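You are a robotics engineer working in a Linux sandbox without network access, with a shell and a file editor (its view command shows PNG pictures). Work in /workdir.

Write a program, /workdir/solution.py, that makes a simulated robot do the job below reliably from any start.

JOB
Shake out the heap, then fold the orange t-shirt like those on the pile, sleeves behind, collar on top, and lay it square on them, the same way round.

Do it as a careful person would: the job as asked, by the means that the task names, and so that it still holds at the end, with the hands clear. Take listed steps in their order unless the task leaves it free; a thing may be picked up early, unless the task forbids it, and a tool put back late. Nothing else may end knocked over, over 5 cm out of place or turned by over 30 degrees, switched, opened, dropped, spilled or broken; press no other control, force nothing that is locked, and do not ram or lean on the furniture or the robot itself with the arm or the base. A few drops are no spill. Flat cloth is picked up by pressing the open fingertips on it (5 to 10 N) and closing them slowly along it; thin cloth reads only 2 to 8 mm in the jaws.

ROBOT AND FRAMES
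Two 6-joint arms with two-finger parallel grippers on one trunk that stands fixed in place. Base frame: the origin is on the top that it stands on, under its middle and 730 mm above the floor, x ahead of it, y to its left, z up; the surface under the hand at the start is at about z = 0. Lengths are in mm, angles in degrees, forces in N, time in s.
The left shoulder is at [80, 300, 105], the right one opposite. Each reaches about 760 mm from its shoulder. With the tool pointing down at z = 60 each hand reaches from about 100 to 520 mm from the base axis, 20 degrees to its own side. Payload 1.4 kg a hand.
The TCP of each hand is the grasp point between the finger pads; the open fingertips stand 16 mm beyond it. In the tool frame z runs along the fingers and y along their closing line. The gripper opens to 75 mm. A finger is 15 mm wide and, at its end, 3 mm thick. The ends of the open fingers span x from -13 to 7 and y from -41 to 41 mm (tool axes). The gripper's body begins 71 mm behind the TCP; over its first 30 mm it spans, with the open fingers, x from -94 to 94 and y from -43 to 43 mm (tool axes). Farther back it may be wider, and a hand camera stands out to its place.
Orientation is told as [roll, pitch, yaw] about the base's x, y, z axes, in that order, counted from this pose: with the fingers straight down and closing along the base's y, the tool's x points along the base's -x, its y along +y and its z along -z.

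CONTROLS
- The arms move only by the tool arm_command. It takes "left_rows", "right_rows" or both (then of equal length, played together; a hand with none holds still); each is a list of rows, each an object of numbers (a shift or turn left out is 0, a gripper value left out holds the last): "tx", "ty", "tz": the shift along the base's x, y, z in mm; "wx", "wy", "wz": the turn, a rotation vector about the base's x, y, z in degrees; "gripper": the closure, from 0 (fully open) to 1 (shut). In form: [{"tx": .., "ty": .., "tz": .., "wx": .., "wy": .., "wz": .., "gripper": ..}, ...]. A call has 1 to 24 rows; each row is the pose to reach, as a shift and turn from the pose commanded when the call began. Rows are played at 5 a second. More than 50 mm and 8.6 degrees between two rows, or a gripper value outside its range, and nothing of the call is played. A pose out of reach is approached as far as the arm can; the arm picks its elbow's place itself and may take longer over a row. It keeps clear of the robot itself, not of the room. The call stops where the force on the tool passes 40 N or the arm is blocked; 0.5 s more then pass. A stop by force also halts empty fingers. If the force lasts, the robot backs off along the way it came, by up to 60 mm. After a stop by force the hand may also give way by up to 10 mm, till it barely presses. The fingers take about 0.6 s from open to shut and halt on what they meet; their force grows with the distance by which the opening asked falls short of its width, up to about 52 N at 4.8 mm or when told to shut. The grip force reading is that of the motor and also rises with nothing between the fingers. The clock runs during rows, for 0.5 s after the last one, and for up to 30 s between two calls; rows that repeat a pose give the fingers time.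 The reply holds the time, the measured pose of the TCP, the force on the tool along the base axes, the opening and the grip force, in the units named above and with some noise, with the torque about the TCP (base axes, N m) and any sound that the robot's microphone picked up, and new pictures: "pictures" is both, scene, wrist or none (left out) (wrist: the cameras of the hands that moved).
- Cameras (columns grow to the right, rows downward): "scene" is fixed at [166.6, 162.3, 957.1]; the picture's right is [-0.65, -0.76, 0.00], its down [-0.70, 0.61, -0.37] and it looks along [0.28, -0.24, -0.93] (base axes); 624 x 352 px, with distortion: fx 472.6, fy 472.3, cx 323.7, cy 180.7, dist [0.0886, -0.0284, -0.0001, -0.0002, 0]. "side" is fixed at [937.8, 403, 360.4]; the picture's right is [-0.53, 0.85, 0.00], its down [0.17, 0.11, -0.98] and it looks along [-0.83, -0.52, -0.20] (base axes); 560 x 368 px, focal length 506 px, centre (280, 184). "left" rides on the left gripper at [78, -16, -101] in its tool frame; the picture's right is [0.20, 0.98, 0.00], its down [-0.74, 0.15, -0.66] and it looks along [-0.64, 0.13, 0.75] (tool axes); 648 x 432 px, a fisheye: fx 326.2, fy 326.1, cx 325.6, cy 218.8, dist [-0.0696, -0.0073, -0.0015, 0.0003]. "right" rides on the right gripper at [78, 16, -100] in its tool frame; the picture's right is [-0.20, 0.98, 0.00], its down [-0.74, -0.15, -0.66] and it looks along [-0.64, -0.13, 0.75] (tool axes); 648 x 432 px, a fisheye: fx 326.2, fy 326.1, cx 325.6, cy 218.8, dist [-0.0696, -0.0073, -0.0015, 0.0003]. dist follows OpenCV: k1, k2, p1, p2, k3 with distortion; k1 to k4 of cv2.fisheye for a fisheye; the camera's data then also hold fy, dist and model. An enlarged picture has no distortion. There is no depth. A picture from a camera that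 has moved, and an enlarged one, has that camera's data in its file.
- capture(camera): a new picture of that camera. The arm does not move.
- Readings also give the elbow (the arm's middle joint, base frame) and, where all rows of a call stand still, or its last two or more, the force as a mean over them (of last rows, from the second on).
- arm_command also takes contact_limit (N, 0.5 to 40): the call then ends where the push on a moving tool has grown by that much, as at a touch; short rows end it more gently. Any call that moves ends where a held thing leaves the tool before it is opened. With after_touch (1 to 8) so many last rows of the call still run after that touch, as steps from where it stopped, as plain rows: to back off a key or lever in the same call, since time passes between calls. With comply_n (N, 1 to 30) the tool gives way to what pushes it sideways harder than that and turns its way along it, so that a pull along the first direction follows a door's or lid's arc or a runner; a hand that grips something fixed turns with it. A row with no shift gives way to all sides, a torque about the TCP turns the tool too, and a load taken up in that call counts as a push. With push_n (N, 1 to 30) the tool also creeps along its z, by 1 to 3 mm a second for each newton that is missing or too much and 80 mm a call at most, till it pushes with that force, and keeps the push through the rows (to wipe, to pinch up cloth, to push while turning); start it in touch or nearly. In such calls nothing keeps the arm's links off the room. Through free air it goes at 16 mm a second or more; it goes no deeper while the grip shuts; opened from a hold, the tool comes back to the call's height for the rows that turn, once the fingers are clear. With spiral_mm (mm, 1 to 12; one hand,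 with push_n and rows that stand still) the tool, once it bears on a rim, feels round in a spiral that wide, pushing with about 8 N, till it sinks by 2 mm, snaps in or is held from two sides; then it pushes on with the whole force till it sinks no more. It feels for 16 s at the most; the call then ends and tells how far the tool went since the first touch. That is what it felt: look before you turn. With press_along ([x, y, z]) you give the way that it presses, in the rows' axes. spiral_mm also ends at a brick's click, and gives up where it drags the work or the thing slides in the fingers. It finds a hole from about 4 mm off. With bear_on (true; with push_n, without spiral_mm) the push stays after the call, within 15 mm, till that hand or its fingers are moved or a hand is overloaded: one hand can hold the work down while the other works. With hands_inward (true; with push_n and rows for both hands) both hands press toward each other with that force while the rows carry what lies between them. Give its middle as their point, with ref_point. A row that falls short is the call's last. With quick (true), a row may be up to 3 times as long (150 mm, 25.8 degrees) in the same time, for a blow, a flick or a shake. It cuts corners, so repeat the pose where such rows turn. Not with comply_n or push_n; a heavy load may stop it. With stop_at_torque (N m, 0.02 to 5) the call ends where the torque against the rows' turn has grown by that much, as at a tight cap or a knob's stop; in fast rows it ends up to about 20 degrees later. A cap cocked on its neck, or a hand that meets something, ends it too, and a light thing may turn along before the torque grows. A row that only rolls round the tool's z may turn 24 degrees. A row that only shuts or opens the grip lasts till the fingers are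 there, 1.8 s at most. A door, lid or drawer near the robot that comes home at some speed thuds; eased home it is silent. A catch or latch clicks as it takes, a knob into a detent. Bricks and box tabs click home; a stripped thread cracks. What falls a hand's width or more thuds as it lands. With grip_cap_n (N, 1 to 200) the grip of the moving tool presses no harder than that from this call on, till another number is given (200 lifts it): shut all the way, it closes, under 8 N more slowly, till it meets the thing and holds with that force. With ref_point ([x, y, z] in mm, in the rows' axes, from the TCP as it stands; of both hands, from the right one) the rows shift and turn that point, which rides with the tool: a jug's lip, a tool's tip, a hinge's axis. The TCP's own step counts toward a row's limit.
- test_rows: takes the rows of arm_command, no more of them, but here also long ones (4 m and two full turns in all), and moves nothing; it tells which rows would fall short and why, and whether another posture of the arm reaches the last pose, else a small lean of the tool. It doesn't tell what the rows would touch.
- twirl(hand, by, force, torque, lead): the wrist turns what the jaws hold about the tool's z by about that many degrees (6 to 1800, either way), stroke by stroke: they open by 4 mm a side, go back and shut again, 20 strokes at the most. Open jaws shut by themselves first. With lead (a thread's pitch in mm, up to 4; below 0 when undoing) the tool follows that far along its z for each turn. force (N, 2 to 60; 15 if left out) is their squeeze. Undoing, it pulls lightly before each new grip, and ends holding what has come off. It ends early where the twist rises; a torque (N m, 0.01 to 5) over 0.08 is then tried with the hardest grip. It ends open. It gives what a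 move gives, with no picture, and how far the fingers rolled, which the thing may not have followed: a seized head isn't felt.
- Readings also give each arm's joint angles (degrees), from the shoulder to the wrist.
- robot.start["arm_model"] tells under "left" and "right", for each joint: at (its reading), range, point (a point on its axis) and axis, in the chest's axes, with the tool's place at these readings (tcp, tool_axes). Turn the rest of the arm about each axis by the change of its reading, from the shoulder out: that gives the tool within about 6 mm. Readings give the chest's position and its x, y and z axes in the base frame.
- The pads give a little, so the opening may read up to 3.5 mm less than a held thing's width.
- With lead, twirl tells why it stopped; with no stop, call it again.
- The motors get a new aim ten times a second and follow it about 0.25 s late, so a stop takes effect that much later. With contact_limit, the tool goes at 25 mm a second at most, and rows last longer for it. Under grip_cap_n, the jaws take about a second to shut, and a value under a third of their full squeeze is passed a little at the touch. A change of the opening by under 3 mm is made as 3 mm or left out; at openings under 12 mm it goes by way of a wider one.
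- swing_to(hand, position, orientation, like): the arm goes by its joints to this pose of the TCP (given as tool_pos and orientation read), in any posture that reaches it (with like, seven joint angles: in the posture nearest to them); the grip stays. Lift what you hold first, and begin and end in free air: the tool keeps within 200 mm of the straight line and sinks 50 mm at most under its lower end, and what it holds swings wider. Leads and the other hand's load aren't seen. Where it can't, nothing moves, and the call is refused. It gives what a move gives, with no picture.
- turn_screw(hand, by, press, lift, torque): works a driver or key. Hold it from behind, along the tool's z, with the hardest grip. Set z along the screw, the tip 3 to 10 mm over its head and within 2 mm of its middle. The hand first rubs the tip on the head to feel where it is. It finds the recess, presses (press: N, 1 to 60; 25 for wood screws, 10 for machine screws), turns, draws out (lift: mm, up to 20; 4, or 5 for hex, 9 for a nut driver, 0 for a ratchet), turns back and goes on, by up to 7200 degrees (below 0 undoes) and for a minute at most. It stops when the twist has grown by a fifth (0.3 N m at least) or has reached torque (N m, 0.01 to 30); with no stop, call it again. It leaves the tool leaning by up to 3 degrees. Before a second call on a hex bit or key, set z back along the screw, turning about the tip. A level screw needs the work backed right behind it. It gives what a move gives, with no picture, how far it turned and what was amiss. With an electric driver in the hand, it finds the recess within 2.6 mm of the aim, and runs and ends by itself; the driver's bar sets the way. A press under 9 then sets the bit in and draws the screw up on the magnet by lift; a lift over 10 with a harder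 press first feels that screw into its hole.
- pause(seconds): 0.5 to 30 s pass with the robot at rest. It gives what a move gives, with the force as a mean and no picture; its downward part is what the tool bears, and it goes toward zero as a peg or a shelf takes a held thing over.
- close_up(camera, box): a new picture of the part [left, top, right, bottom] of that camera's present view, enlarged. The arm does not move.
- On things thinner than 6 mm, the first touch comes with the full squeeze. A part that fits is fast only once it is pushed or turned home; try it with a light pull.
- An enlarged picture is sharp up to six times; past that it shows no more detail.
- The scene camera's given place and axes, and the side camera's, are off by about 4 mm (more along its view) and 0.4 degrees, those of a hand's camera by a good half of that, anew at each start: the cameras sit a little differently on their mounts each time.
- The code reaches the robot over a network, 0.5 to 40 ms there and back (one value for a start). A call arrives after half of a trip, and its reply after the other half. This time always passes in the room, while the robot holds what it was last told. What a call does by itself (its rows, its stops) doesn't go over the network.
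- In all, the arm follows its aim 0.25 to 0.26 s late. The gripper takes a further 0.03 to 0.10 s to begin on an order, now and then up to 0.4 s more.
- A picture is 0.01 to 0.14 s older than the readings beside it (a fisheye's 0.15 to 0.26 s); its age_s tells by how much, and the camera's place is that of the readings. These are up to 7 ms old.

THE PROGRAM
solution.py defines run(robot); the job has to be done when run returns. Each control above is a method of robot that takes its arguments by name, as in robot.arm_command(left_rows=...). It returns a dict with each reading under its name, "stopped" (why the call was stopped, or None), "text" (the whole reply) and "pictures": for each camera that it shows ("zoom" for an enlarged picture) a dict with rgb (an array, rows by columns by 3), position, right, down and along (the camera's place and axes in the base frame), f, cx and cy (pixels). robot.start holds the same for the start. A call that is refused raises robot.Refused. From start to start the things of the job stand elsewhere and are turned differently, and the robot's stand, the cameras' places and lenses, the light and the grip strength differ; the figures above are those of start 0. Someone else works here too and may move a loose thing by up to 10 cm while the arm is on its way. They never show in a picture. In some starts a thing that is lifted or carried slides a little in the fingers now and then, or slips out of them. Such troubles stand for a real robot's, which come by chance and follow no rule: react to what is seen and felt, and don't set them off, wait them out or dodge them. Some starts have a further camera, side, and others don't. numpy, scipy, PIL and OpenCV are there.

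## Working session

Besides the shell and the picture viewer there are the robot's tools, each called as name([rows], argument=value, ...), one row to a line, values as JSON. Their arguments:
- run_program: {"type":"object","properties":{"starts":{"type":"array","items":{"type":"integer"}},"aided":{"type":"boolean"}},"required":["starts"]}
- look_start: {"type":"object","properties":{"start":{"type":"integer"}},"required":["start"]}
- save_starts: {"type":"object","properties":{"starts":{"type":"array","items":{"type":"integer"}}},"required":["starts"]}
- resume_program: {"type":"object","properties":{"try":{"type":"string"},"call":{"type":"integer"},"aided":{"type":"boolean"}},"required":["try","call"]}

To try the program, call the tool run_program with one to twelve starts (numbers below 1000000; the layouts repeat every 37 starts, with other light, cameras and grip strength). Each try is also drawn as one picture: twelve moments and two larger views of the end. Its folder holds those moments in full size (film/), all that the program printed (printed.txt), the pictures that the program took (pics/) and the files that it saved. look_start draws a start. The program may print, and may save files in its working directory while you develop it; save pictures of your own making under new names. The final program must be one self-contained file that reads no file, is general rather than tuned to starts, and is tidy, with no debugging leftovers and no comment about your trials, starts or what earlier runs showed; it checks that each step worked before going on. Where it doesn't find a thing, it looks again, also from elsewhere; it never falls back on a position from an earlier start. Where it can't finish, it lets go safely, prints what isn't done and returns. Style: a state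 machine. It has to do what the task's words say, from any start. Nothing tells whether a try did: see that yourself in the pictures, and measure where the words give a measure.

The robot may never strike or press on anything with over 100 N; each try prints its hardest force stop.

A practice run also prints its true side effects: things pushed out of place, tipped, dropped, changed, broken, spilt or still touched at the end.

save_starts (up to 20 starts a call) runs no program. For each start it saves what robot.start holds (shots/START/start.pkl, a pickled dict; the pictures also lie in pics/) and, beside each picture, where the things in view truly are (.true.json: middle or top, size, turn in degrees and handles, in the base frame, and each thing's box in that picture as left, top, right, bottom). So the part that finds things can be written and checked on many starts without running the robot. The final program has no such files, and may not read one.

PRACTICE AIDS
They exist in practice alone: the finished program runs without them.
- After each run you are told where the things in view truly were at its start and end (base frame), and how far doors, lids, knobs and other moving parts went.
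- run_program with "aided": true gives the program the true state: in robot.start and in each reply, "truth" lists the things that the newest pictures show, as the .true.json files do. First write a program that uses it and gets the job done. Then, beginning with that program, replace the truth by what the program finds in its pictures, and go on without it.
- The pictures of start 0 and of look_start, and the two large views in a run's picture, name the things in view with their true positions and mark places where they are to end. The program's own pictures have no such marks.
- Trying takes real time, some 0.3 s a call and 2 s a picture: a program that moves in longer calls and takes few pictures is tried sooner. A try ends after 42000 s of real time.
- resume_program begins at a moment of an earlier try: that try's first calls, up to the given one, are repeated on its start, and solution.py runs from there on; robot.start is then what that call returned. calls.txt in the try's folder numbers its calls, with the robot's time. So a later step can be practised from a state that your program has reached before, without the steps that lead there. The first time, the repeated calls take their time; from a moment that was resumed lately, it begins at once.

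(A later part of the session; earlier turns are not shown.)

```bash
cd /workdir; cat dev/src/h_fold.py dev/src/j_job.py
```

```text
# ---------------------------------------------------------------- folding

def arc(start, end, height):
    phase = np.linspace(0.0, np.pi, 9)
    share = 0.35 * (1.0 - np.cos(phase)) + 0.3 * phase / np.pi
    return between([start, end], share) + np.outer(height * np.sin(phase), UP)


def next_tuck(body):
    """The point to fold in next, in the body's frame: on each side the hem, then the sleeve."""
    for side, stretch in itertools.product((1, -1), ((42.0, 50.0), (ARMPIT, np.inf))):
        tip = body.outermost(side, *stretch)
        if side * tip[1] > HALF_STRIP + 30.0:
            return tip
    return None


def plan_tuck(hands, body, tip):
    """A plan to turn a point of the edge over the fold line, which leaves the shoulders wider than the hem."""
    side, is_sleeve = np.sign(tip[1]), tip[0] > ARMPIT
    inward, line, strokes = -side * heading(body.frame.bearing + 90.0), HALF_STRIP + 6.0 * is_sleeve, []
    for inset in np.arange(10.0, 60.0, 8.0) + 4.0 * min(hands.misses, 2):
        start, radius = body.frame.place(tip) + inset * inward, abs(tip[1]) - inset - line
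        end = body.frame.place([tip[0] + 14.0 * is_sleeve, side * (line - radius + 2.0)])
        if hands.table.grid.sample(hands.table.room, start - 20.0 * inward) > -4.0:
            stroke = Stroke(arc(at_height(start, 2.0), at_height(end, 15.0), max(0.8 * radius, 15.0)), angle(inward),
                            opening=40.0, wipe=at_height(20.0 * inward, 0.0))
            strokes += [replace(stroke, leeway=30.0, slant=np.linspace(15.0 * (not hands.misses), -25.0, 9)), stroke]
    return hands.plan_either(*strokes[:4])


def rear_points(sight, frame, span, inset):
    """Places for both hands, square to a frame, this far inside the cloth's rear edge."""
    rear = -sight.reach(frame.turned(180.0), [-span / 2, span / 2])
    return at_height(frame.place(np.c_[np.minimum(rear.max(), rear + 8.0) + inset, [span / 2, -span / 2]]), 3.0)


def plan_double(hands, body):
    """A plan to take the strip by its hem and lay that on the shoulders."""
    frame = body.frame
    for span in 2.0 * HALF_STRIP - np.array([44.0, 34.0, 24.0]):
        points = rear_points(body.sight, frame, span, 3.0 + 5.0 * min(hands.misses, 2))
        end = frame.place([2.0 * body.length - 447.0 - frame.local(points)[:, 0].mean(), 0.0])
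        way = arc(points.mean(0), at_height(end, 26.0), 135.0)
        if plan := hands.plan(abreast(points, way, np.full(9, frame.bearing), span, slant=np.linspace(9.0, -35.0, 9),
                                      wipe=at_height(30.0 * heading(frame.bearing), 0.0))):
            return plan
    return None


# ---------------------------------------------------------------- stacking

# How a held edge is raised off the table and laid down again: ahead and up, as shares of the length that hangs.
RAISING = np.array([[0, 0], [0.06, 0.25], [0.25, 0.58], [0.55, 0.85], [0.8, 1.1], [0.8, 1.4]])
LAYING = np.array([[-0.96, 1.15], [-0.94, 0.97], [-0.84, 0.83], [-0.67, 0.68], [-0.46, 0.52], [-0.24, 0.36],
                   [-0.07, 0.21], [0.0, 0.11]])


def upright(frame, profile, floor):
    """A way in the upright plane along a frame."""
    return at_height(frame.place(profile * [1.0, 0.0]), floor + profile[:, 1])


def plan_turn_over(hands, packet, target, floor):
    """A plan to take the face-down packet by both ends of its fold and lay it face up about a target."""
    span = packet.width - 54.0
    points = rear_points(packet.sight, packet.frame, span, 8.0)
    raised = upright(Frame(points.mean(0)[:2], packet.frame.bearing), packet.length * RAISING, 3.0)
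    for run in packet.length - np.array([0.0, 35.0, 60.0]):
        laid = upright(target.ahead(packet.length / 2 - 40.0), np.maximum(packet.length * LAYING, -run), floor)
        way = np.vstack([raised, np.linspace(raised[-1], laid[0], 4)[1:-1], laid])
        facings = np.interp(np.arange(len(way)), [5, 8], [packet.frame.bearing, target.bearing])
        if plan := hands.plan(abreast(points, way, facings, span, slant=np.linspace(15.0, 0.0, len(way)),
                                      opening=52.0, wipe=at_height(48.0 * heading(target.bearing), 0.0))):
            return plan
    return None


def plan_ferry(hands, packet, pile):
    """A plan for one hand to take the face-up packet behind its fold and swing it round its own foot to the pile."""
    hand = min(HANDS, key=lambda h: norm(pile.origin - NOMINAL[h].foot[:2]))
    hanging, plans = packet.length - 22.0, []
    raised = upright(packet.frame.ahead(28.0), hanging * RAISING, 3.0)
    laid = upright(pile.ahead(94.0), hanging * LAYING, PILE_TOP)
    laid[-1, 2] = PILE_TOP + 8.0
    for swing, rounds in itertools.product(swings(hand, raised[-1], laid[0]), (0.0, 360.0)):
        way = np.vstack([raised, swing, laid])
        turning = (pile.bearing + 180.0 - packet.frame.bearing) % 360.0 - rounds
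        across = packet.frame.bearing + 90.0 + np.interp(np.arange(len(way)), [5, 13], [0.0, turning])
        plans.append(hands.plan({hand: Stroke(way, across, 5.0, opening=JAWS, press=9.0, smooths=True)}))
    return min(filter(None, plans), key=cost_of, default=None)


def plan_stopover(hands, packet, pile):
    """A plan to turn the packet over on the table, at a place from which one hand can take it on to the pile."""
    for ahead, deg in itertools.product((40.0, -20.0, 100.0), (0.0, 25.0, -25.0)):
        target = packet.frame.ahead(ahead).turned(deg)
        turned = replace(packet, frame=target.ahead(FOLDED_HALF[0]).turned(180.0))
        clear = hands.table.grid.sample(hands.table.room, target.place(CORNERS * FOLDED_HALF)).min() > 15.0
        if plan := clear and plan_ferry(hands, turned, pile) and plan_turn_over(hands, packet, target, 0.0):
            return plan, turned.frame
    return None


def plan_tug(hands, stacked):
    """A plan to draw out the edge that falls shortest of its place, at one end or at both; None if none does."""
    lacks = stacked.lacks()
    for edge in np.argsort(-lacks.max(1)):
        frame, strokes = stacked.frames[edge], []
        for end in np.argsort(-lacks[edge])[:(lacks[edge] > max(6.0, 0.4 * lacks.max())).sum()]:
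            profile = np.c_[np.linspace(-14.0, lacks[edge, end] - 11.0, 5), [4.0, 16.0, 20.0, 18.0, 12.0]]
            way = upright(Frame(frame.place(stacked.handles[edge, end]), frame.bearing), profile, PILE_TOP)
            strokes.append(Stroke(way, frame.bearing, 30.0, wipe=at_height(15.0 * heading(frame.bearing), 3.0)))
        both = (hands.plan(dict(zip(HANDS, pair))) for pair in itertools.permutations(strokes, 2))
        if plan := next(filter(None, both), None) or hands.plan_either(*strokes):
            return plan
    return None


# ---------------------------------------------------------------- the job

HEM_SPAN = 275.0


class State(Enum):
    SURVEY = "the things have not been found"
    SHAKE_OUT = "the shirt is not shaken out flat"
    FOLD_SIDES = "the shirt's sides are not folded in"
    FOLD_HEM = "the shirt is not folded in half"
    STACK = "the shirt is not on the pile"
    FERRY = "the shirt is not on the pile, though folded and face up"
    SQUARE_UP = "the shirt does not lie neatly on the pile"
    DONE = "nothing is left to do"


# How often each state may be gone through.
PATIENCE = {State.SURVEY: 9, State.SHAKE_OUT: 50, State.FOLD_SIDES: 50, State.FOLD_HEM: 14, State.STACK: 12,
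            State.FERRY: 12, State.SQUARE_UP: 45}


class Hold(Enum):
    """What the shirt was held by when it was last laid down."""
    NONE, TIPS, HEM, HEM_TO_SWAP = range(4)


class Job:
    """The state machine. Each state looks at what the last one left, acts at most once and names the next state."""

    def __init__(self, robot):
        self.rig, self.table = Rig(robot), Table()
        self.eyes, self.hands = Eyes(self.rig), Hands(self.rig, self.table)
        self.visits = dict.fromkeys(State, 0)
        self.around = None          # points round the place where the shirt should be
        self.sight = None           # the last look, if nothing has been touched since
        self.pile = self.body = self.packet_frame = None
        self.hold, self.lane, self.held_ends = Hold.NONE, None, None
        self.hem_holds = self.tucks = self.tugs = 0     # in a row
        self.flat_lays = self.rounds = 0                # in all

    # The states

    def survey(self):
        views = []
        for hand in HANDS:
            views += self.eyes.survey(hand, jitter=2.0 * (self.visits[State.SURVEY] - 1))
            if calibrate(self.rig, hand, views) < 8:
                raise Setback("a camera does not find the robot's feet")
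        self.eyes.learn_colours(views)
        mosaic = self.table.chart(self.eyes, views)
        shirt, pile = (self.table.grid.outline((mosaic.share(colour) > 0.6) & (self.table.inland > 0))
                       for colour in (is_orange, is_blue))
        if shirt is None or pile is None:
            raise Setback("the shirt or the pile is not in sight")
        self.around, self.pile = shirt, find_pile(self.eyes, pile)
        return State.SHAKE_OUT

    def shake_out(self):
        sight = self.look()
        if self.table.has_changed(sight) and self.visits[State.SURVEY] < 4:
            return State.SURVEY
        if self.hold is Hold.HEM_TO_SWAP and self.spread_by_hem(self.held_corners(sight)[::-1]):
            return State.SHAKE_OUT
        if hem := self.find_hem(sight):
            self.body, self.tucks = trace_body(sight, hem), 0
            if self.ready_to_fold():
                return State.FOLD_SIDES
            if self.turn_face_down(sight, hem) if self.hem_holds < 2 else self.spread_by_sleeves():
                return State.SHAKE_OUT
        if not self.spread_by_tips(sight, self.tip_pairs(sight)):
            self.fetch(sight)
        return State.SHAKE_OUT

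    def fold_sides(self):
        self.body = trace_body(self.look(5.0), self.body.frame)
        if not self.body.is_stretched() or self.tucks > 8:
            return State.SHAKE_OUT
        tip = next_tuck(self.body)
        if tip is None:
            return State.FOLD_HEM
        plan = plan_tuck(self.hands, self.body, tip)
        self.hold, self.hem_holds = Hold.NONE, 0
        if not plan:
            return State.SHAKE_OUT
        self.tucks += 1
        self.make(plan, GENTLE)
        return State.FOLD_SIDES

    def fold_hem(self):
        self.body = trace_body(self.look(5.0), self.body.frame)
        plan = self.body.is_strip() and plan_double(self.hands, self.body)
        if not plan:
            return State.SHAKE_OUT
        self.make(plan, CARRYING)
        self.around = self.body.frame.place([0.72 * self.body.length, 0.0] + CORNERS * FOLDED_HALF)
        return State.STACK

    def stack(self):
        packet = trace_packet(self.look(10.0), self.body.frame)
        if not packet.is_sound() or packet.sight.shows_print():
            return State.SHAKE_OUT
        self.look_at_pile()
        if plan := plan_turn_over(self.hands, packet, self.pile, PILE_TOP):
            return self.lay_on_pile(plan)
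        if found := plan_stopover(self.hands, packet, self.pile):
            plan, self.packet_frame = found
            self.make(plan, CARRYING)
            self.around = self.packet_frame.ahead(FOLDED_HALF[0]).place(CORNERS * FOLDED_HALF)
            return State.FERRY
        return State.SHAKE_OUT

    def ferry(self):
        packet = trace_packet(self.look(10.0), self.packet_frame)
        if not packet.is_sound() or not packet.sight.shows_print():
            return State.SHAKE_OUT
        self.look_at_pile()
        plan = plan_ferry(self.hands, packet, self.pile)
        return self.lay_on_pile(plan) if plan else State.SHAKE_OUT

    def square_up(self):
        stacked = inspect_pile(self.eyes, self.pile)
        self.around = stacked.sight.outline
        if moved := follow_pile(stacked.sight.mosaic, self.pile):
            self.pile = moved
        if moved or not stacked.is_folded():
            return State.SHAKE_OUT
        if plan := stacked.flaw() > 0.6 + 0.04 * self.tugs and self.tugs < 7 and plan_tug(self.hands, stacked):
            self.tugs += 1
            self.make(plan, CREEP)
            return State.SQUARE_UP
        return State.DONE if stacked.flaw() < min(0.76 + 0.06 * self.rounds, 1.0) else State.SHAKE_OUT

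    # Their parts

    def look_at_pile(self):
        before, self.pile = self.pile, find_pile(self.eyes, self.pile.place(CORNERS * FOLDED_HALF))
        if norm(self.pile.origin - before.origin) > 30.0:
            self.survey()

    def lay_on_pile(self, plan):
        self.around = np.vstack([self.around, self.pile.place(CORNERS * FOLDED_HALF)])
        self.make(plan, CARRYING)
        self.rounds, self.tugs = self.rounds + 1, 0
        return State.SQUARE_UP

    def look(self, z=3.0):
        self.sight = self.sight or look_at_shirt(self.eyes, self.around, z)
        self.around = self.sight.outline
        return self.sight

    def make(self, plan, pace):
        self.sight = None
        self.hands.make(plan, pace)

    def find_hem(self, sight):
        """The hem's frame or None. It is expected where it was held or hung lowest; elsewhere it has to fit better."""
        searches = [(None, 6.0)]
        if self.hold in (Hold.HEM, Hold.TIPS):
            held = Frame(self.held_ends.mean(0), self.lane.bearing)
            searches.insert(0, (held if self.hold is Hold.HEM else held.ahead(300.0).turned(180.0), 10.5))
        for near, tolerance in searches:
            hem, misfit = sight.find(HEM_END, near)
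            if misfit < tolerance:
                return hem
        return None

    def ready_to_fold(self):
        body = self.body
        trunk = body.frame.place(Grid([[20.0, -125.0], [body.length - 50.0, 125.0]], 0.0, 10.0).points)
        cuffs = [body.outermost(side, ARMPIT, np.inf) for side in (1, -1)]
        flat = body.is_stretched() and body.sight.grid.sample(body.sight.depth, trunk).min() > -8.0
        if not flat or body.sight.shows_print():
            return False
        self.flat_lays += 1
        if min(abs(cuff[1]) for cuff in cuffs) < HALF_WIDTH + 24.0 / self.flat_lays:
            return False
        clear = self.table.grid.sample(self.table.room, trunk).min() > 0.0
        if clear and plan_double(self.hands, body) and all(plan_tuck(self.hands, body, cuff) for cuff in cuffs):
            return True
        if self.hold is Hold.HEM:
            self.table.awkward_lanes.append(self.lane)
        return False

    def pinch_place(self, sight, tip, radius=36.0):
        """A place for a pinch near a point of the outline, with the height of what bears it; NaN if that is unsure."""
        point = sight.within(tip, radius)
        on_pile = np.clip(self.pile.local(point), 22.0 - FOLDED_HALF, FOLDED_HALF - 22.0)
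        if norm(self.pile.place(on_pile) - point) < 30.0:
            return at_height(self.pile.place(on_pile), PILE_TOP)
        distances = norm(sight.points - point) + 1000.0 * (self.table.grid.sample(self.table.room, sight.points) < 12.0)
        return at_height(sight.points[distances.argmin()], 0.0 if distances.min() < 45.0 else np.nan)

    def held_corners(self, sight):
        outward = unit(self.held_ends - self.held_ends.mean(0)) - 0.6 * heading(self.lane.bearing)
        return np.array([self.pinch_place(sight, sight.tip_near(*pair), 32.0) for pair in zip(self.held_ends, outward)])

    def tip_pairs(self, sight):
        """What hung lowest with each point held before, and then the pairs of tips that lie farthest apart."""
        pairs = sorted(itertools.combinations(sight.tips(), 2), key=lambda pair: -norm(pair[0] - pair[1]))
        if self.hold is not Hold.TIPS:
            return pairs
        lowest = sight.outline[(sight.outline @ heading(self.lane.bearing)).argmax()]
        return [(lowest, sight.tip_near(end, end - sight.points.mean(0))) for end in self.held_ends] + pairs

    def lay(self, hold, plan, lane, newer_first=HANDS):
        self.sight, self.lane = None, lane
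        self.hands.pinch(plan)
        self.hold = Hold.NONE
        self.around = [lane.place(hand, 460.0, out, 0.0)[:2] for hand in HANDS for out in (0.0, 390.0)]
        if hold is Hold.HEM_TO_SWAP:
            self.hands.carry(plan, 60.0)
        else:
            spread(self.hands, plan, lane, HEM_SPAN if hold is Hold.HEM else 520.0, hold is Hold.HEM)
        self.hold, self.held_ends = hold, np.array([self.hands.tip(hand)[:2] for hand in newer_first])

    def turn_face_down(self, sight, hem):
        """Hold the hem so that the shirt comes to lie face down, or else prepare that hold."""
        corners = np.array([self.pinch_place(sight, sight.nearest(hem.place([-5.0, side * 160.0])), 32.0)
                            for side in ((-1, 1) if sight.shows_print() else (1, -1))])
        if self.spread_by_hem(corners):
            return True
        if not sight.shows_print() and self.body.length < LENGTH - 70.0:
            return self.spread_by_hem(corners[::-1])
        if found := plan_swap(self.hands, corners[::-1]):
            self.hem_holds = 0
            self.lay(Hold.HEM_TO_SWAP, *found)
        return bool(found)

    def spread_by_hem(self, corners):
        if found := self.hands.misses < 3 and plan_spread(self.hands, corners, HEM_SPAN, FLAT_SHAPE):
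            self.lay(Hold.HEM, *found)
            self.hem_holds += 1
        return bool(found)

    def spread_by_sleeves(self):
        cuffs = self.body.frame.place([self.body.outermost(side, ARMPIT + 50.0, np.inf) for side in (1, -1)])
        return self.spread_by_tips(self.body.sight, [cuffs])

    def spread_by_tips(self, sight, pairs):
        for pair in pairs[self.hands.misses // 2:][:10]:
            points = np.array([self.pinch_place(sight, tip) for tip in pair])
            order = min((1, -1), key=lambda o: abs(facing_of(points[::o])))
            apart = norm(points[0] - points[1])
            if found := apart > 110.0 and plan_spread(self.hands, points[::order], max(380.0, apart), LOOSE_SHAPE):
                self.hem_holds = 0
                self.lay(Hold.TIPS, *found, HANDS[::order])
                return True
        return False

    def fetch(self, sight):
        lane = next(find_lanes(self.table, 380.0, LOOSE_SHAPE))
        for tip in self.rig.random.permutation(sight.outline)[:20]:
            point = self.pinch_place(sight, tip, 50.0)
            hand = min(HANDS, key=lambda h: abs(norm(point[:2] - NOMINAL[h].foot[:2]) - 300.0))
            if plan := plan_fetch(self.hands, hand, point, lane):
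                self.hold = Hold.NONE
                self.around = np.vstack([self.around, plan[hand].stroke.way[-7:, :2]])
                self.make(plan, 70.0)
                return
        raise Setback("the shirt is out of reach")

    def run(self):
        steps = {State.SURVEY: self.survey, State.SHAKE_OUT: self.shake_out, State.FOLD_SIDES: self.fold_sides,
                 State.FOLD_HEM: self.fold_hem, State.STACK: self.stack, State.FERRY: self.ferry,
                 State.SQUARE_UP: self.square_up}
        state = State.SURVEY
        while state is not State.DONE and self.visits[state] < PATIENCE[state]:
            self.visits[state] += 1
            try:
                state = steps[state]()
                self.hands.misses = 0
            except Setback as setback:
                print(f"Looking again, because {setback}.")
                self.sight = None
                with suppress(Setback):
                    self.hands.set_down()
                self.hands.misses += 1
        with suppress(Setback):
            self.rig.travel(dict.fromkeys(HANDS, PARK))
            self.rig.flush()
        if state is not State.DONE:
            print(f"Not done: {state.value}.")


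def run(robot):
    Job(robot).run()
```

```bash
cd /workdir; cat dev/trace.py dev/x1.py dev/sum.py dev/rows.py dev/ld.py; ls runs | tail -15
```

```text
# ======== tracing of the real job
class Halt(Exception): pass
CAP = 4200; SPY = [None]; TAG = ['']; PEND = []
def flush_look(marks=(), lines=(), tag=''):
    if PEND:
        eyes, s, call, extra = PEND.pop(); n, SPY[0].n = SPY[0].n, call
        save_sight(SPY[0], eyes, s, '%d #%d %s %s' % (NLOOK[0], call, TAG[0], tag), marks, list(lines) + extra); SPY[0].n = n
def wrapped(owner, name):
    def deco(f):
        old = owner[name] if isinstance(owner, dict) else getattr(owner, name)
        def new(*a, **k): return f(old, *a, **k)
        owner.__setitem__(name, new) if isinstance(owner, dict) else setattr(owner, name, new)
    return deco
@wrapped(globals(), 'look_at_shirt')
def _(old, eyes, around, z=3.0, colour=is_orange):
    flush_look(); s = old(eyes, around, z, colour)
    if colour is is_orange: PEND.append((eyes, s, SPY[0].n, []))
    return s
@wrapped(globals(), 'find_pile')
def _(old, *a):
    f = old(*a); p = SPY[0].truth.get('folded blue t-shirt')
    log('PILE', R0(f.origin), round(f.bearing, 1), p and ('truth at', R0(f.local(p['centre'])), round(wrap(p['yaw'] - 90 - f.bearing), 1))); return f
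@wrapped(globals(), 'trace_body')
def _(old, *a):
    b = old(*a); log('BODY', R0(b.frame.origin), round(b.frame.bearing), 'len %.0f k %.1f' % (b.length, b.collar_misfit), R0(b.edges(1)[::2]), R0(b.edges(-1)[::2]))
    if PEND: PEND[0][3].extend(b.frame.place([[0, k], [b.length, k]]) for k in (HALF_STRIP, -HALF_STRIP))
    return b
@wrapped(Hands, 'pinch')
def _(old, self, plan, *a):
    flush_look([o.stroke.way[0] for o in plan.values()]); log('PINCH', brief(plan)); return old(self, plan, *a)
@wrapped(Table, 'chart')
def _(old, self, eyes, views):
    m = old(self, eyes, views); robot = SPY[0]
    pickle.dump(dict(start=dict(robot.start), views=pack(views), truth=dict(robot.truth), errors=errors_of(eyes.rig), colour=eyes.table_colour, table={k: v for k, v in self.__dict__.items() if isinstance(v, np.ndarray)}), open('survey.pkl', 'wb'))
    return m
@wrapped(Mosaic, '__init__')
def _(old, self, eyes, views, *a): self.views = list(views); old(self, eyes, views, *a)
@wrapped(globals(), 'trace_packet')
def _(old, *a):
    p = old(*a); log('PACKET', R0(p.frame.origin), round(p.frame.bearing, 1), R0([p.length, p.width]), 'fill %.2f' % (p.sight.area / p.length / p.width)); return p
@wrapped(globals(), 'inspect_pile')
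def _(old, eyes, pile):
    flush_look(); k = old(eyes, pile); PEND.append((eyes, k.sight, SPY[0].n, [pile.place((CORNERS * FOLDED_HALF)[[0, 1, 2, 3, 0]])])); T = SPY[0].truth.get('orange t-shirt')
    log('OVERHANG far,left,near,right', R0(k.overhang), 'b', R0(k.bulges), 'skew %.0f fill %.2f collar %.0f %.1f flaw %.2f' % (k.skew, k.fill, k.collar_aside, k.collar_misfit, k.flaw()), k.is_folded(), T and T['top_z']); log('LACKS', R0(k.lacks()), T and (R0(np.c_[pile.local(np.array(T['own_corners'])), np.array(T['own_corners'])[:, 2]]), R0(pile.local(T['neck'])))); return k
def traced(name):
    @wrapped(Job, name)
    def _(old, self, *a):
        if not a:
            if time.time() - SPY[0].t0 > CAP: raise Halt('time')
        TAG[0] = name; t0 = time.process_time()
        try: r = old(self, *a)
        except Setback as e: log('SETBACK', name, e); raise
        if not a and r.name.lower() != name: log('STATE', name, '->', r.name, 'call', SPY[0].n, 't %.0f real %.0f cpu %.1f' % (SPY[0].t, time.time() - SPY[0].t0, time.process_time() - t0))
        return r
for _n in 'survey shake_out fold_sides fold_hem stack ferry square_up turn_face_down spread_by_hem spread_by_tips fetch'.split(): traced(_n)
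def run(robot):
    SPY[0] = robot = Spy(robot)
    try: main(robot)
    except Halt as e: log('HALT', e)
    except Exception: log(traceback.format_exc())
    flush_look()
def main(robot): Job(robot).run()
CAP = 7600
@wrapped(Job, 'square_up')
def _(old, self):
    r = old(self)
    if r is not State.SQUARE_UP: snap(SPY[0])
    if r is State.SHAKE_OUT and time.time() - SPY[0].t0 > 6500: raise Halt('checked')
    return r
"""sum.py RUNNUMBER: one line of steps for each start"""
import sys,glob,re
for f in sorted(glob.glob(f'/workdir/runs/{sys.argv[1]}_*/log.txt'),key=lambda f:int(re.search(r'start(\d+)',f)[1])):
    o=[]; t=''
    for l in open(f):
        if l.startswith('LOOK'):
            m=re.match(r'LOOK (\d+) \d+ #\d+ (\w*)',l); o.append(m[1]+{'spread_by_tips':'t','spread_by_hem':'H','fold_sides':'s','fold_hem':'D','stack':'P','square_up':'C','ferry':'Y','fetch':'F'}.get(m[2],m[2][:4]))
        elif l.startswith('SETBACK'): o.append('!'+re.sub(r'a move ended early: |stopped in |; the comm.*|a hand is ','',' '.join(l.split()[2:]))[:60]+'!')
        elif l.startswith(('PACKET','OVERHANG','HALT','NOTE')): o.append('<'+l.strip().replace('far,left,near,right','')+'>')
        elif 'Error' in l: o.append(l.strip())
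        elif l.startswith('  #'): m=re.search(r't=(\d+).*real (\d+)',l); t=f't{m[1]} r{m[2]}'
    print(re.search(r'start(\d+)',f)[1]+':',*o,t)
"""rows.py RUNNUMBER COLS WIDTH STARTS...: the looks of each start in rows"""
import sys,glob,numpy as np; sys.path.insert(0,'/workdir/dev'); from mk import mont
c=int(sys.argv[2]); F=[]
for s in sys.argv[4:]:
    s,*r=s.split(':'); f=sorted(glob.glob(f'runs/{sys.argv[1]}_start{s}/v*.jpg'))[slice(*[int(x) if x else None for x in r or ['']])]; F+=f+[np.zeros((600,600,3),'u1')]*(-len(f)%c)
mont(F,c,int(sys.argv[3]))
import glob,pickle,sys,time,json
sys.path.insert(0,'/workdir/dev')
exec(compile(''.join(open(f).read() for f in sorted(glob.glob('/workdir/dev/src/*.py'))),'src','exec'))
from fake import Fake
from mk import mont
np.set_printoptions(precision=1,suppress=True,linewidth=200)
def R0(x): return np.round(np.asarray(x, float)).astype(int).tolist()
def unpack(vs): return [View(h,cv2.imdecode(b,1)[...,::-1].copy(),j) for h,b,j in vs]
def rig_of(start):
    f=Fake(globals()); f.start=start; return Rig(f)
def top(im): return np.ascontiguousarray(np.swapaxes(im,0,1)[::-1,::-1,::-1]).clip(0,255).astype('u1')
def rect(t): return np.array(t['centre'][:2])+np.array([[1,1],[1,-1],[-1,-1],[-1,1]])*t['size'][:2]/2@turn(2,t['yaw'])[:2,:2].T
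def truth0(s):
    T={}
    for f in glob.glob(f'/workdir/shots/{s%37}/pics/*.true.json'):
        for t in json.load(open(f))['things']: T[t['name']]=t
    return T
def show(tint): return top(np.exp(tint)*[140,168,146])
_S={}
def load(run,n,z=3.0):
    """the Sight of a saved look, and the saved data"""
    import os
    D=pickle.load(open(f'/workdir/runs/{run}/look{n:02d}.pkl','rb'))
    if run not in _S:
        f=f'/workdir/runs/{run}/survey.pkl'
        S=pickle.load(open(f if os.path.exists(f) else glob.glob('/workdir/runs/*_start'+run.split('start')[1].split('_')[0]+'/survey.pkl')[-1],'rb')); _S[run]=rig_of(S['start'])
    rig=_S[run]; rig.arms={h:Arm(h,e) for h,e in D['errors'].items()}
    eyes=Eyes.__new__(Eyes); eyes.rig=rig; eyes.table_colour=D['colour']; D['eyes']=eyes
    m=Mosaic(eyes,unpack(D['views']),Grid(D['outline'],150.,2.),z); return Sight(m,m.mask(is_orange)),D
def hands_of(run):
    S=pickle.load(open(f'/workdir/runs/{run}/survey.pkl','rb'))
    rig=rig_of(S['start']); rig.arms={h:Arm(h,e) for h,e in S['errors'].items()}; tb=Table(); eyes=Eyes.__new__(Eyes); eyes.rig=rig; eyes.table_colour=S['colour']; tb.chart(eyes,unpack(S['views'])); return Hands(rig,tb)
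def att(r, i):
    k = np.nanargmin(np.abs(r.choices[i] - r.postures[i]).sum(1)); return (int(wrap(TWIST[k] - 90, 180)), int(LEAN[k]), int(ROLL[k]))
def brief(plan): return plan and [(h[0], att(r, 2), att(r, -4), round(float(r.cost), 1)) for h, r in plan.items()]
def fake_sight(poly):
    class M: pass
    m=M(); m.grid=Grid(poly,150.,2.); m.seen=np.ones(m.grid.shape,bool); return Sight(m,m.grid.fill(poly))
def fake_body(f,half=150.):
    H=np.array([[0,150],[245,150],[225,195],[320,235],[375,150],[415,55],[402,0]],float); H[:,1]=np.minimum(H[:,1],half) if half<150 else H[:,1]
    return Body(fake_sight(f.place(np.vstack([H,H[::-1]*[1,-1]]))),f,402.,1.)
def fake_packet(f):
    g=Frame(f.place([190,0]),f.bearing); return Packet(fake_sight(g.place([[0,95],[0,-95],[222,-90],[222,90]])),g,222.,190.)
031_start41
031_start43
031_start62
032_start0
032_start11
032_start13
032_start15
032_start18
032_start22
032_start25
032_start32
032_start35
032_start4
032_start6
032_start7
```

```bash
cd /workdir; python3 dev/sum.py 032 | cut -c1-1800; cat dev/hook.py | head -120
```

```text
0: 0t 1H 2H 3H 4H 5H 6t 7H 8H 9s 10s 11s 12s 13D <PACKET [356, -247] 28.3 [222, 193] fill 0.92> 14P !out of reach! <PACKET [358, -250] 29.0 [223, 197] fill 0.92> 15P <OVERHANG  [19, 26, 6, -3] b [3, 1, 9, 3] skew 1 fill 0.85 collar 7 3.6 flaw 1.04 True 94.0> 16C <OVERHANG  [19, 19, 5, 8] b [4, 1, 11, 3] skew 2 fill 0.86 collar -17 2.7 flaw 1.09 True 92.0> 17C <OVERHANG  [13, 18, 10, 5] b [1, 2, 6, 3] skew 0 fill 0.87 collar -11 3.5 flaw 0.94 True 93.0> 18shak 19t 20t 21t 22t 23H 24H 25H 26s 27s 28s 29s 30D <PACKET [301, -218] 17.2 [247, 203] fill 0.82> 31P <OVERHANG  [17, 10, 20, 16] b [3, 20, 8, 3] skew 7 fill 0.78 collar -30 5.0 flaw 1.49 True 98.0> 32C <OVERHANG  [15, 11, 19, 14] b [4, 13, 10, 3] skew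 5 fill 0.83 collar 11 3.8 flaw 1.35 True 97.0> 33C <OVERHANG  [16, 10, 18, 14] b [5, 8, 9, 8] skew 1 fill 0.83 collar 26 3.3 flaw 1.37 True 100.0> 34C <OVERHANG  [16, 9, 20, 14] b [7, 7, 10, 8] skew 0 fill 0.82 collar 20 3.0 flaw 1.45 True 98.0> <HALT checked> 35C t1061 r7252
4: 0t 1t 2t 3t 4t 5t 6t 7surv 8H 9H 10H 11H 12t 13t 14t 15t 16t 17t 18t 19H 20H 21H 22H 23H <HALT time> t1149 r7700
6: 0t 1H 2H 3H 4s 5s 6s 7s 8D <PACKET [399, -195] 22.6 [204, 195] fill 0.88> 9P <PACKET [551, -126] 207.4 [216, 193] fill 0.89> 10Y <OVERHANG  [16, 3, -18, 21] b [11, 5, 11, 18] skew 2 fill 0.58 collar -40 4.4 flaw 2.09 True 105.0> 11C <OVERHANG  [17, -13, -45, 18] b [3, 11, 7, 13] skew 7 fill 0.70 collar -0 4.3 flaw 1.79 False 106.0> 12shak 13F 14t 15t 16t 17H 18H 19H 20s 21s 22s 23s 24D !empty! 25D <PACKET [377, -209] 28.4 [205, 187] fill 0.92> 26P <PACKET [519, -140] 199.6 [226, 188] fill 0.91> 27Y <OVERHANG  [9, -2, 14, 12] b [6, 25, 5, 5] skew 5 fill 0.68 collar -23 2.1 flaw 1.60 True 105.0> 28C <OVERHANG  [14, 8, 16, -2] b [2, 18, 3, 12] skew 3 fill 0.68 collar -19 5.3 flaw 1.59 True 101.0> 29C <OVERHANG  [14, 8, 14, 11] b [3, 22, 3, 4] skew 7 fill 0.70 collar -21 4.7 flaw 1.52 True 102.0> 30C <OVERHANG  [4, 10, 13, 10] b [5, 24, 5, 2] skew -1 fill 0.75 collar -23 3.1 flaw 1.33 True 99.0> 31C <OVERHANG  [19, 14, 13, 6] b [4, 17, 4, 6] skew 6 fill 0.72 collar -22 3.7 flaw 1.40 True 98.0> 32C <OVERHANG  [8, 14, 14, 5] b [5, 18, 4, 4] skew -1 fill 0.75 collar -21 3.9 flaw 1.25 True 97.0> 33C <HALT time> t1025 r7660
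7: 0t 1t 2t 3t 4H 5s 6s 7s 8s 9D <PACKET [322, -272] 2.6 [197, 207] fill 0.86> 10t 11t 12t 13t 14H 15s 16s 17s 18s 19s 20s 21t 22t 23H 24s 25s 26s 27s 28s 29s 30t 31t 32H 33s 34s 35s 36s <HALT time> t1105 r7625
11: 0t !out of reach! !out of reach! 1t 2t 3t 4H 5s 6s 7s 8s 9D <PACKET [341, -241] 6.7 [216, 186] fill 0.92> 10P <OVERHANG  [21, 4, 5, 23] b [3, 6, 13, 2] skew 7 fill 0.81 collar -30 1.9 flaw 1.21 True 95.0> 11C <OVERHANG  [9, 8, 19, 17] b [1, 10, 14, 1] skew 5 fill 0.82 collar -32 3.2 flaw 1.28 True 93.0> 12C <OVERHANG  [9, 8, 21, 13] b [2, 4, 9, 2] skew 5 fill 0.85 collar -6 3.5 flaw 1.18 True 98.0> 13C <OVERHANG  [13, 12, 12, 13] b [0, 3, 10, 2] skew 3 fill 0.87 collar -5 2.7 flaw 1.02 True 96.0> 14shak 15t 16t 17t 18t 19H 20H !out of reach! !out of reach! 21H 22t 23H 24s !empty! 25s 26s 27s 28s 29D !out of reach! 30D !out of reach! 31D !out of reach! 32t 33t !row 17 (left hand): the force on the tool passed its limit a! !row 17 (left hand): the force on the tool passed its limit a! 34t 35s 36s 37s 38s 39s 40D <PACKET [338, -163] 23.3 [213, 196] fill 0.92> 41P <HALT time> t1222 r7692
13: 0t 1H 2s !empty! 3s 4s 5s 6s 7D <PACKET [395, -176] 32.3 [189, 196] fill 0.80> 8t 9t 10t 11t 12H 13H 14H 15s 16s 17s 18s 19D <PACKET [369, -173] 27.4 [175, 189] fill 0.89> 20t 21t 22t 23H 24H 25s 26s 27s 28s 29D <PACKET [336, -199] 24.3 [201, 194] fill 0.85> 30P <OVERHANG  [32, 8, -30, 24] b [10, 4, 8, 8] skew 8 fill 0.76 collar -34 1.9 flaw 1.37 True 103.0> 31C <OVERHANG  [16, 11, 18, 18] b [25, 3, 11, 3] skew 7 fill 0.79 collar -33 4.5 flaw 1.41 True 97.0> 32C <OVERHANG  [20, 10, 3, 15] b [14, 2, 9, 1] skew 4 fill 0.83 collar -29 5.5 flaw 1.16 True 92.0> 33C <OVERHANG  [14, 11, 17, 14] b [25, 3, 9, 1] skew 5 fill 0.82 collar -25 4.6 flaw 1.37 True 94.0> 34C <OVERHANG  [20, 11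, -1, 14] b [13, 2, 8, 2] skew 2 fill 0.83 collar -9 6.2 flaw 1.00 True 94.0> 35C <OVERHANG  [13, 10, 18, 15] b [19, 2, 10, 1] skew 4 fill 0.83 collar -20 4.3 flaw 1.25 True 94.0> 36C <HALT time> t1081 r7678
15: 0t 1H 2H 3t 4H 5s 6s 7s 8s 9D !empty! !row 11 (left hand): the force on the tool passed its limit a! 10t !empty! !empty! 11t !out of reach! !out of reach! 12t 13t 14t 15t 16H 17H !row 9 (right hand): the force on the tool passed its limit a! !row 9 (right hand): the force on the tool passed its limit a! 18t 19t 20t 21t 22H 23s 24t 25t 26H 27H 28H 29H 30H 31s 32s <HALT time> t1066 r7665
18: 0t 1t 2H 3H 4H 5H 6t 7t 8H 9H 10H 11H 12s 13s 14s 15s 16D <PACKET [350, -190] 20.4 [196, 190] fill 0.91> 17t 18t 19t 20H 21H !out of reach! !out of reach! 22H 23t 24t 25t 26H 27t 28t 29H 30H <HALT time> t1015 r7635
22: 0t !out of reach! !out of reach! 1t 2t 3t 4H 5H 6s 7s 8s 9s 10s 11t 12t 13H 14s 15s 16s 17s 18s 19D <PACKET [350, -310] 8.6 [211, 193] fill 0.88> 20P <OVERHANG  [2, 37, -7, -2] b [2, 5, 6, 8] skew -2 fill 0.82 collar -4 5.5 flaw 1.47 True 111.0> 21C <OVERHANG  [19, 28, -11, 16] b [4, 8, 8, 2] skew 2 fill 0.81 collar -24 2.2 flaw 1.74 True 99.0> 22C <OVERHANG  [12, 26, 8, 11] b [4, 5, 8, 4] skew 2 fill 0.83 collar -18 2.3 flaw 1.45 True 100.0> 23shak 24t !out of reach! !out of reach! 25t 26t 27t 28t 29H 30H 31H !out of reach! !out of reach! 32H 33H !out of reach! !out of reach! !out of reach! 34H <HALT time> t1076 r7635
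25: 0t 1t 2H 3H 4H 5t 6t 7H 8H 9H 10s 11s 12s 13s 14D <PACKET [316, 147] -20.8 [217, 197] fill 0.85> 15P <PACKET [448, 101] 155.5 [237, 191] fill 0.86> 16Y <OVERHANG  [13, 19, 25, -23] b [1, 51, 2, 3] skew 14 fill 0.67 collar -36 6.8 flaw 2.84 True 108.0> 17C !out of reach! !out of reach! !out of reach! !out of reach! <OVERHANG  [40, 50, -22, -15] b [10, 18, 9, 14] skew 0 fill 0.66 collar 21 3.2 flaw 2.00 True 109.0> 18C <OVERHANG  [38, 51, -17, 8] b [10, 17, 10, 3] skew -2 fill 0.71 collar -29 2.4 flaw 2.37 False 107.0> 19shak 20F 21t 22t 23t 24H 25H 26H 27H !out of reach! !out of reach! 28H !out of reach! !out of reach! 29H !out of reach! !out of reach! 30t 31t <HALT time> t1066 r7719
32: 0t 1t 2t 3H 4H 5s 6s 7s 8s 9D <PACKET [274, 93] 26.6 [218, 198] fill 0.91> 10P <PACKET [419, 172] 209.6 [237, 242] fill 0.85> 11t 12t 13t 14t 15H 16H 17t 18H 19H 20t 21t 22H 23H 24H 25s 26s 27s 28s 29D <HALT time> t1003 r7646
35: 0t 1t 2H 3s !empty! 4s 5s 6s 7s 8t 9t 10t 11H 12H !out of reach! 13H 14s 15s 16s 17s 18D <PACKET [338, -220] 14.8 [202, 188] fill 0.93> 19P <OVERHANG  [-8, -2, 18, -6] b [2, 4, 6, 2] skew 1 fill 0.91 collar -13 3.3 flaw 0.73 True 97.0> 20C <OVERHANG  [14, 7, -6, -2] b [2, 8, 8, 2] skew -1 fill 0.87 collar -14 1.9 flaw 0.64 True 94.0> 21C <OVERHANG  [7, 6, 11, 0] b [2, 6, 9, 1] skew 1 fill 0.86 collar -12 2.6 flaw 0.72 True 92.0> 22C <OVERHANG  [9, 18, 3, -3] b [1, 12, 8, 2] skew -2 fill 0.83 collar -6 2.3 flaw 0.85 True 89.0> 23C <OVERHANG  [9, 4, 3, 5] b [2, 2, 11, 1] skew 0 fill 0.88 collar -23 2.6 flaw 0.90 True 94.0> 24C <OVERHANG  [4, 4, 9, 9] b [2, 1, 9, 3] skew 2 fill 0.88 collar -22 2.9 flaw 0.88 True 93.0> 25C <OVERHANG  [4, 7, 11, 4] b [2, 2, 7, 2] skew 0 fill 0.90 collar -6 2.3 flaw 0.62 True 93.0> 26C t777 r5511

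# ======== DEV HOOKS
import builtins, pickle, time, traceback, os
LOG = open('log.txt', 'w')
np.set_printoptions(precision=1, suppress=True, linewidth=220, legacy='1.25')
def log(*a): builtins.print(*a, file=LOG, flush=True)
def R0(x): return np.round(np.asarray(x, float)).astype(int).tolist()
class Spy:
    def __init__(s, robot):
        s.r = robot; s.start = robot.start; s.Refused = robot.Refused; s.n = 0; s.t = robot.start['time_s']; s.t0 = time.time(); s.truth = {}; s.note(robot.start)
    def note(s, r):
        for t in r.get('truth', []) or []: s.truth[t['name']] = t
    def __getattr__(s, name):
        def call(**kw):
            r = getattr(s.r, name)(**kw); s.n += 1; s.note(r)
            if name == 'arm_command':
                odd = [l for l in r['text'].split('\n') if not l.startswith(('left_', 'right_', 'chest', 'time_s')) and 'joints allow' not in l]
                log('  #%d t=%.1f (+%.1f, %d rows, real %.0f)' % (s.n, r['time_s'], r['time_s'] - s.t, len(kw.get('left_rows') or kw.get('right_rows')), time.time() - s.t0),
                    *['%s %s F%s w%.1f' % (h[0], R0(r[h + '_tool_pos']), R0(r[h + '_contact_force']), r[h + '_width']) for h in HANDS], ('STOPPED %s' % r['stopped']) if r['stopped'] else '', ('ODD %s' % odd) if odd else '')
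            s.t = r.get('time_s', s.t)
            return r
        return call
def pack(views): return [(v.hand, cv2.imencode('.jpg', v.rgb[..., ::-1], [1, 97, cv2.IMWRITE_JPEG_SAMPLING_FACTOR, cv2.IMWRITE_JPEG_SAMPLING_FACTOR_444])[1], v.joints) for v in views]
def top(im): return np.ascontiguousarray(np.swapaxes(im, 0, 1)[::-1, ::-1, ::-1]).clip(0, 255).astype('u1')
def errors_of(rig): return {h: a.errors for h, a in rig.arms.items()}
NLOOK = [0]
def save_sight(robot, eyes, sight, tag='', marks=(), lines=()):
    n = NLOOK[0]; NLOOK[0] += 1; t = robot.truth.get('orange t-shirt')
    log('LOOK', n, tag, 'call', robot.n, 'area %.0f' % sight.area, t and {k: R0(t[k]) if k != 'lies_open' else t[k] for k in ('own_corners', 'neck', 'top_z', 'lies_open') if k in t})
    pickle.dump(dict(views=pack(sight.mosaic.views), outline=sight.outline, truth=dict(robot.truth), errors=errors_of(eyes.rig), colour=eyes.table_colour, tag=tag, call=robot.n), open('look%02d.pkl' % n, 'wb'))
    im = (np.exp(sight.mosaic.tint) * [140, 168, 146] * sight.mosaic.seen[..., None]).clip(0, 255).astype('u1')
    for l in lines: cv2.polylines(im, [(sight.grid.cells(l) * 8).astype('i4')], False, (255, 255, 255), 1, 16, 3)
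    for i, m in enumerate(marks): cv2.circle(im, tuple(sight.grid.cells(m).astype(int).tolist()), 4, ((0, 0, 255), (0, 255, 0), (0, 0, 0))[min(i, 2)], -1)
    c = sight.grid.cells((sight.outline.min(0) + sight.outline.max(0)) / 2); im = top(cv2.getRectSubPix(im, (300, 300), tuple(np.round(c) + .5)))
    cv2.putText(im, tag, (3, 294), 0, 0.42, (0, 0, 0), 1, 16); cv2.imwrite('v%02d.jpg' % n, im, [1, 93])
def resumed(robot):
    import zlib, base64
    S = pickle.loads(zlib.decompress(base64.b85decode(STATE)))
    robot.start = dict(robot.start, pictures=S['pictures']); robot.truth = {**S['truth'], **robot.truth}
    rig = Rig(robot); rig.cameras = {h: Camera(dict(S['pose'], pictures=S['pictures']), h) for h in HANDS}; rig.arms = {h: Arm(h, np.array(e)) for h, e in S['errors'].items()}; eyes = Eyes(rig); eyes.table_colour = {h: np.array(c) for h, c in S['colour'].items()}
    rig.opening = {h: 0.0 if rig.width(h) < 15 else rig.width(h) for h in HANDS}
    table = Table(); table.__dict__.update({k: np.frombuffer(v, 'i2').reshape(table.grid.shape).astype(bool if k == 'bare' else float) for k, v in S['table'].items()})
    return rig, eyes, table, Hands(rig, table)
NSNAP = [0]
def snap(robot, cams=('scene', 'side')):
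    for c in cams:
        try: cv2.imwrite('p%02d_%s.jpg' % (NSNAP[0], c), robot.capture(camera=c)['pictures'][c]['rgb'][..., ::-1])
        except Exception: pass
    NSNAP[0] += 1
def att(r, i):
    k = np.nanargmin(np.abs(r.choices[i] - r.postures[i]).sum(1)); return (int(wrap(TWIST[k] - 90, 180)), int(LEAN[k]), int(ROLL[k]))
def brief(plan): return plan and [(h[0], att(r, 2), att(r, -4), round(float(r.cost), 1)) for h, r in plan.items()]
```

```bash
cd /workdir; python3 dev/rows.py 032 8 240 7:4:11 7:14:22 7:23:31 22:5:12 22:14:22 35:2:9
```

```text
(no output)
```

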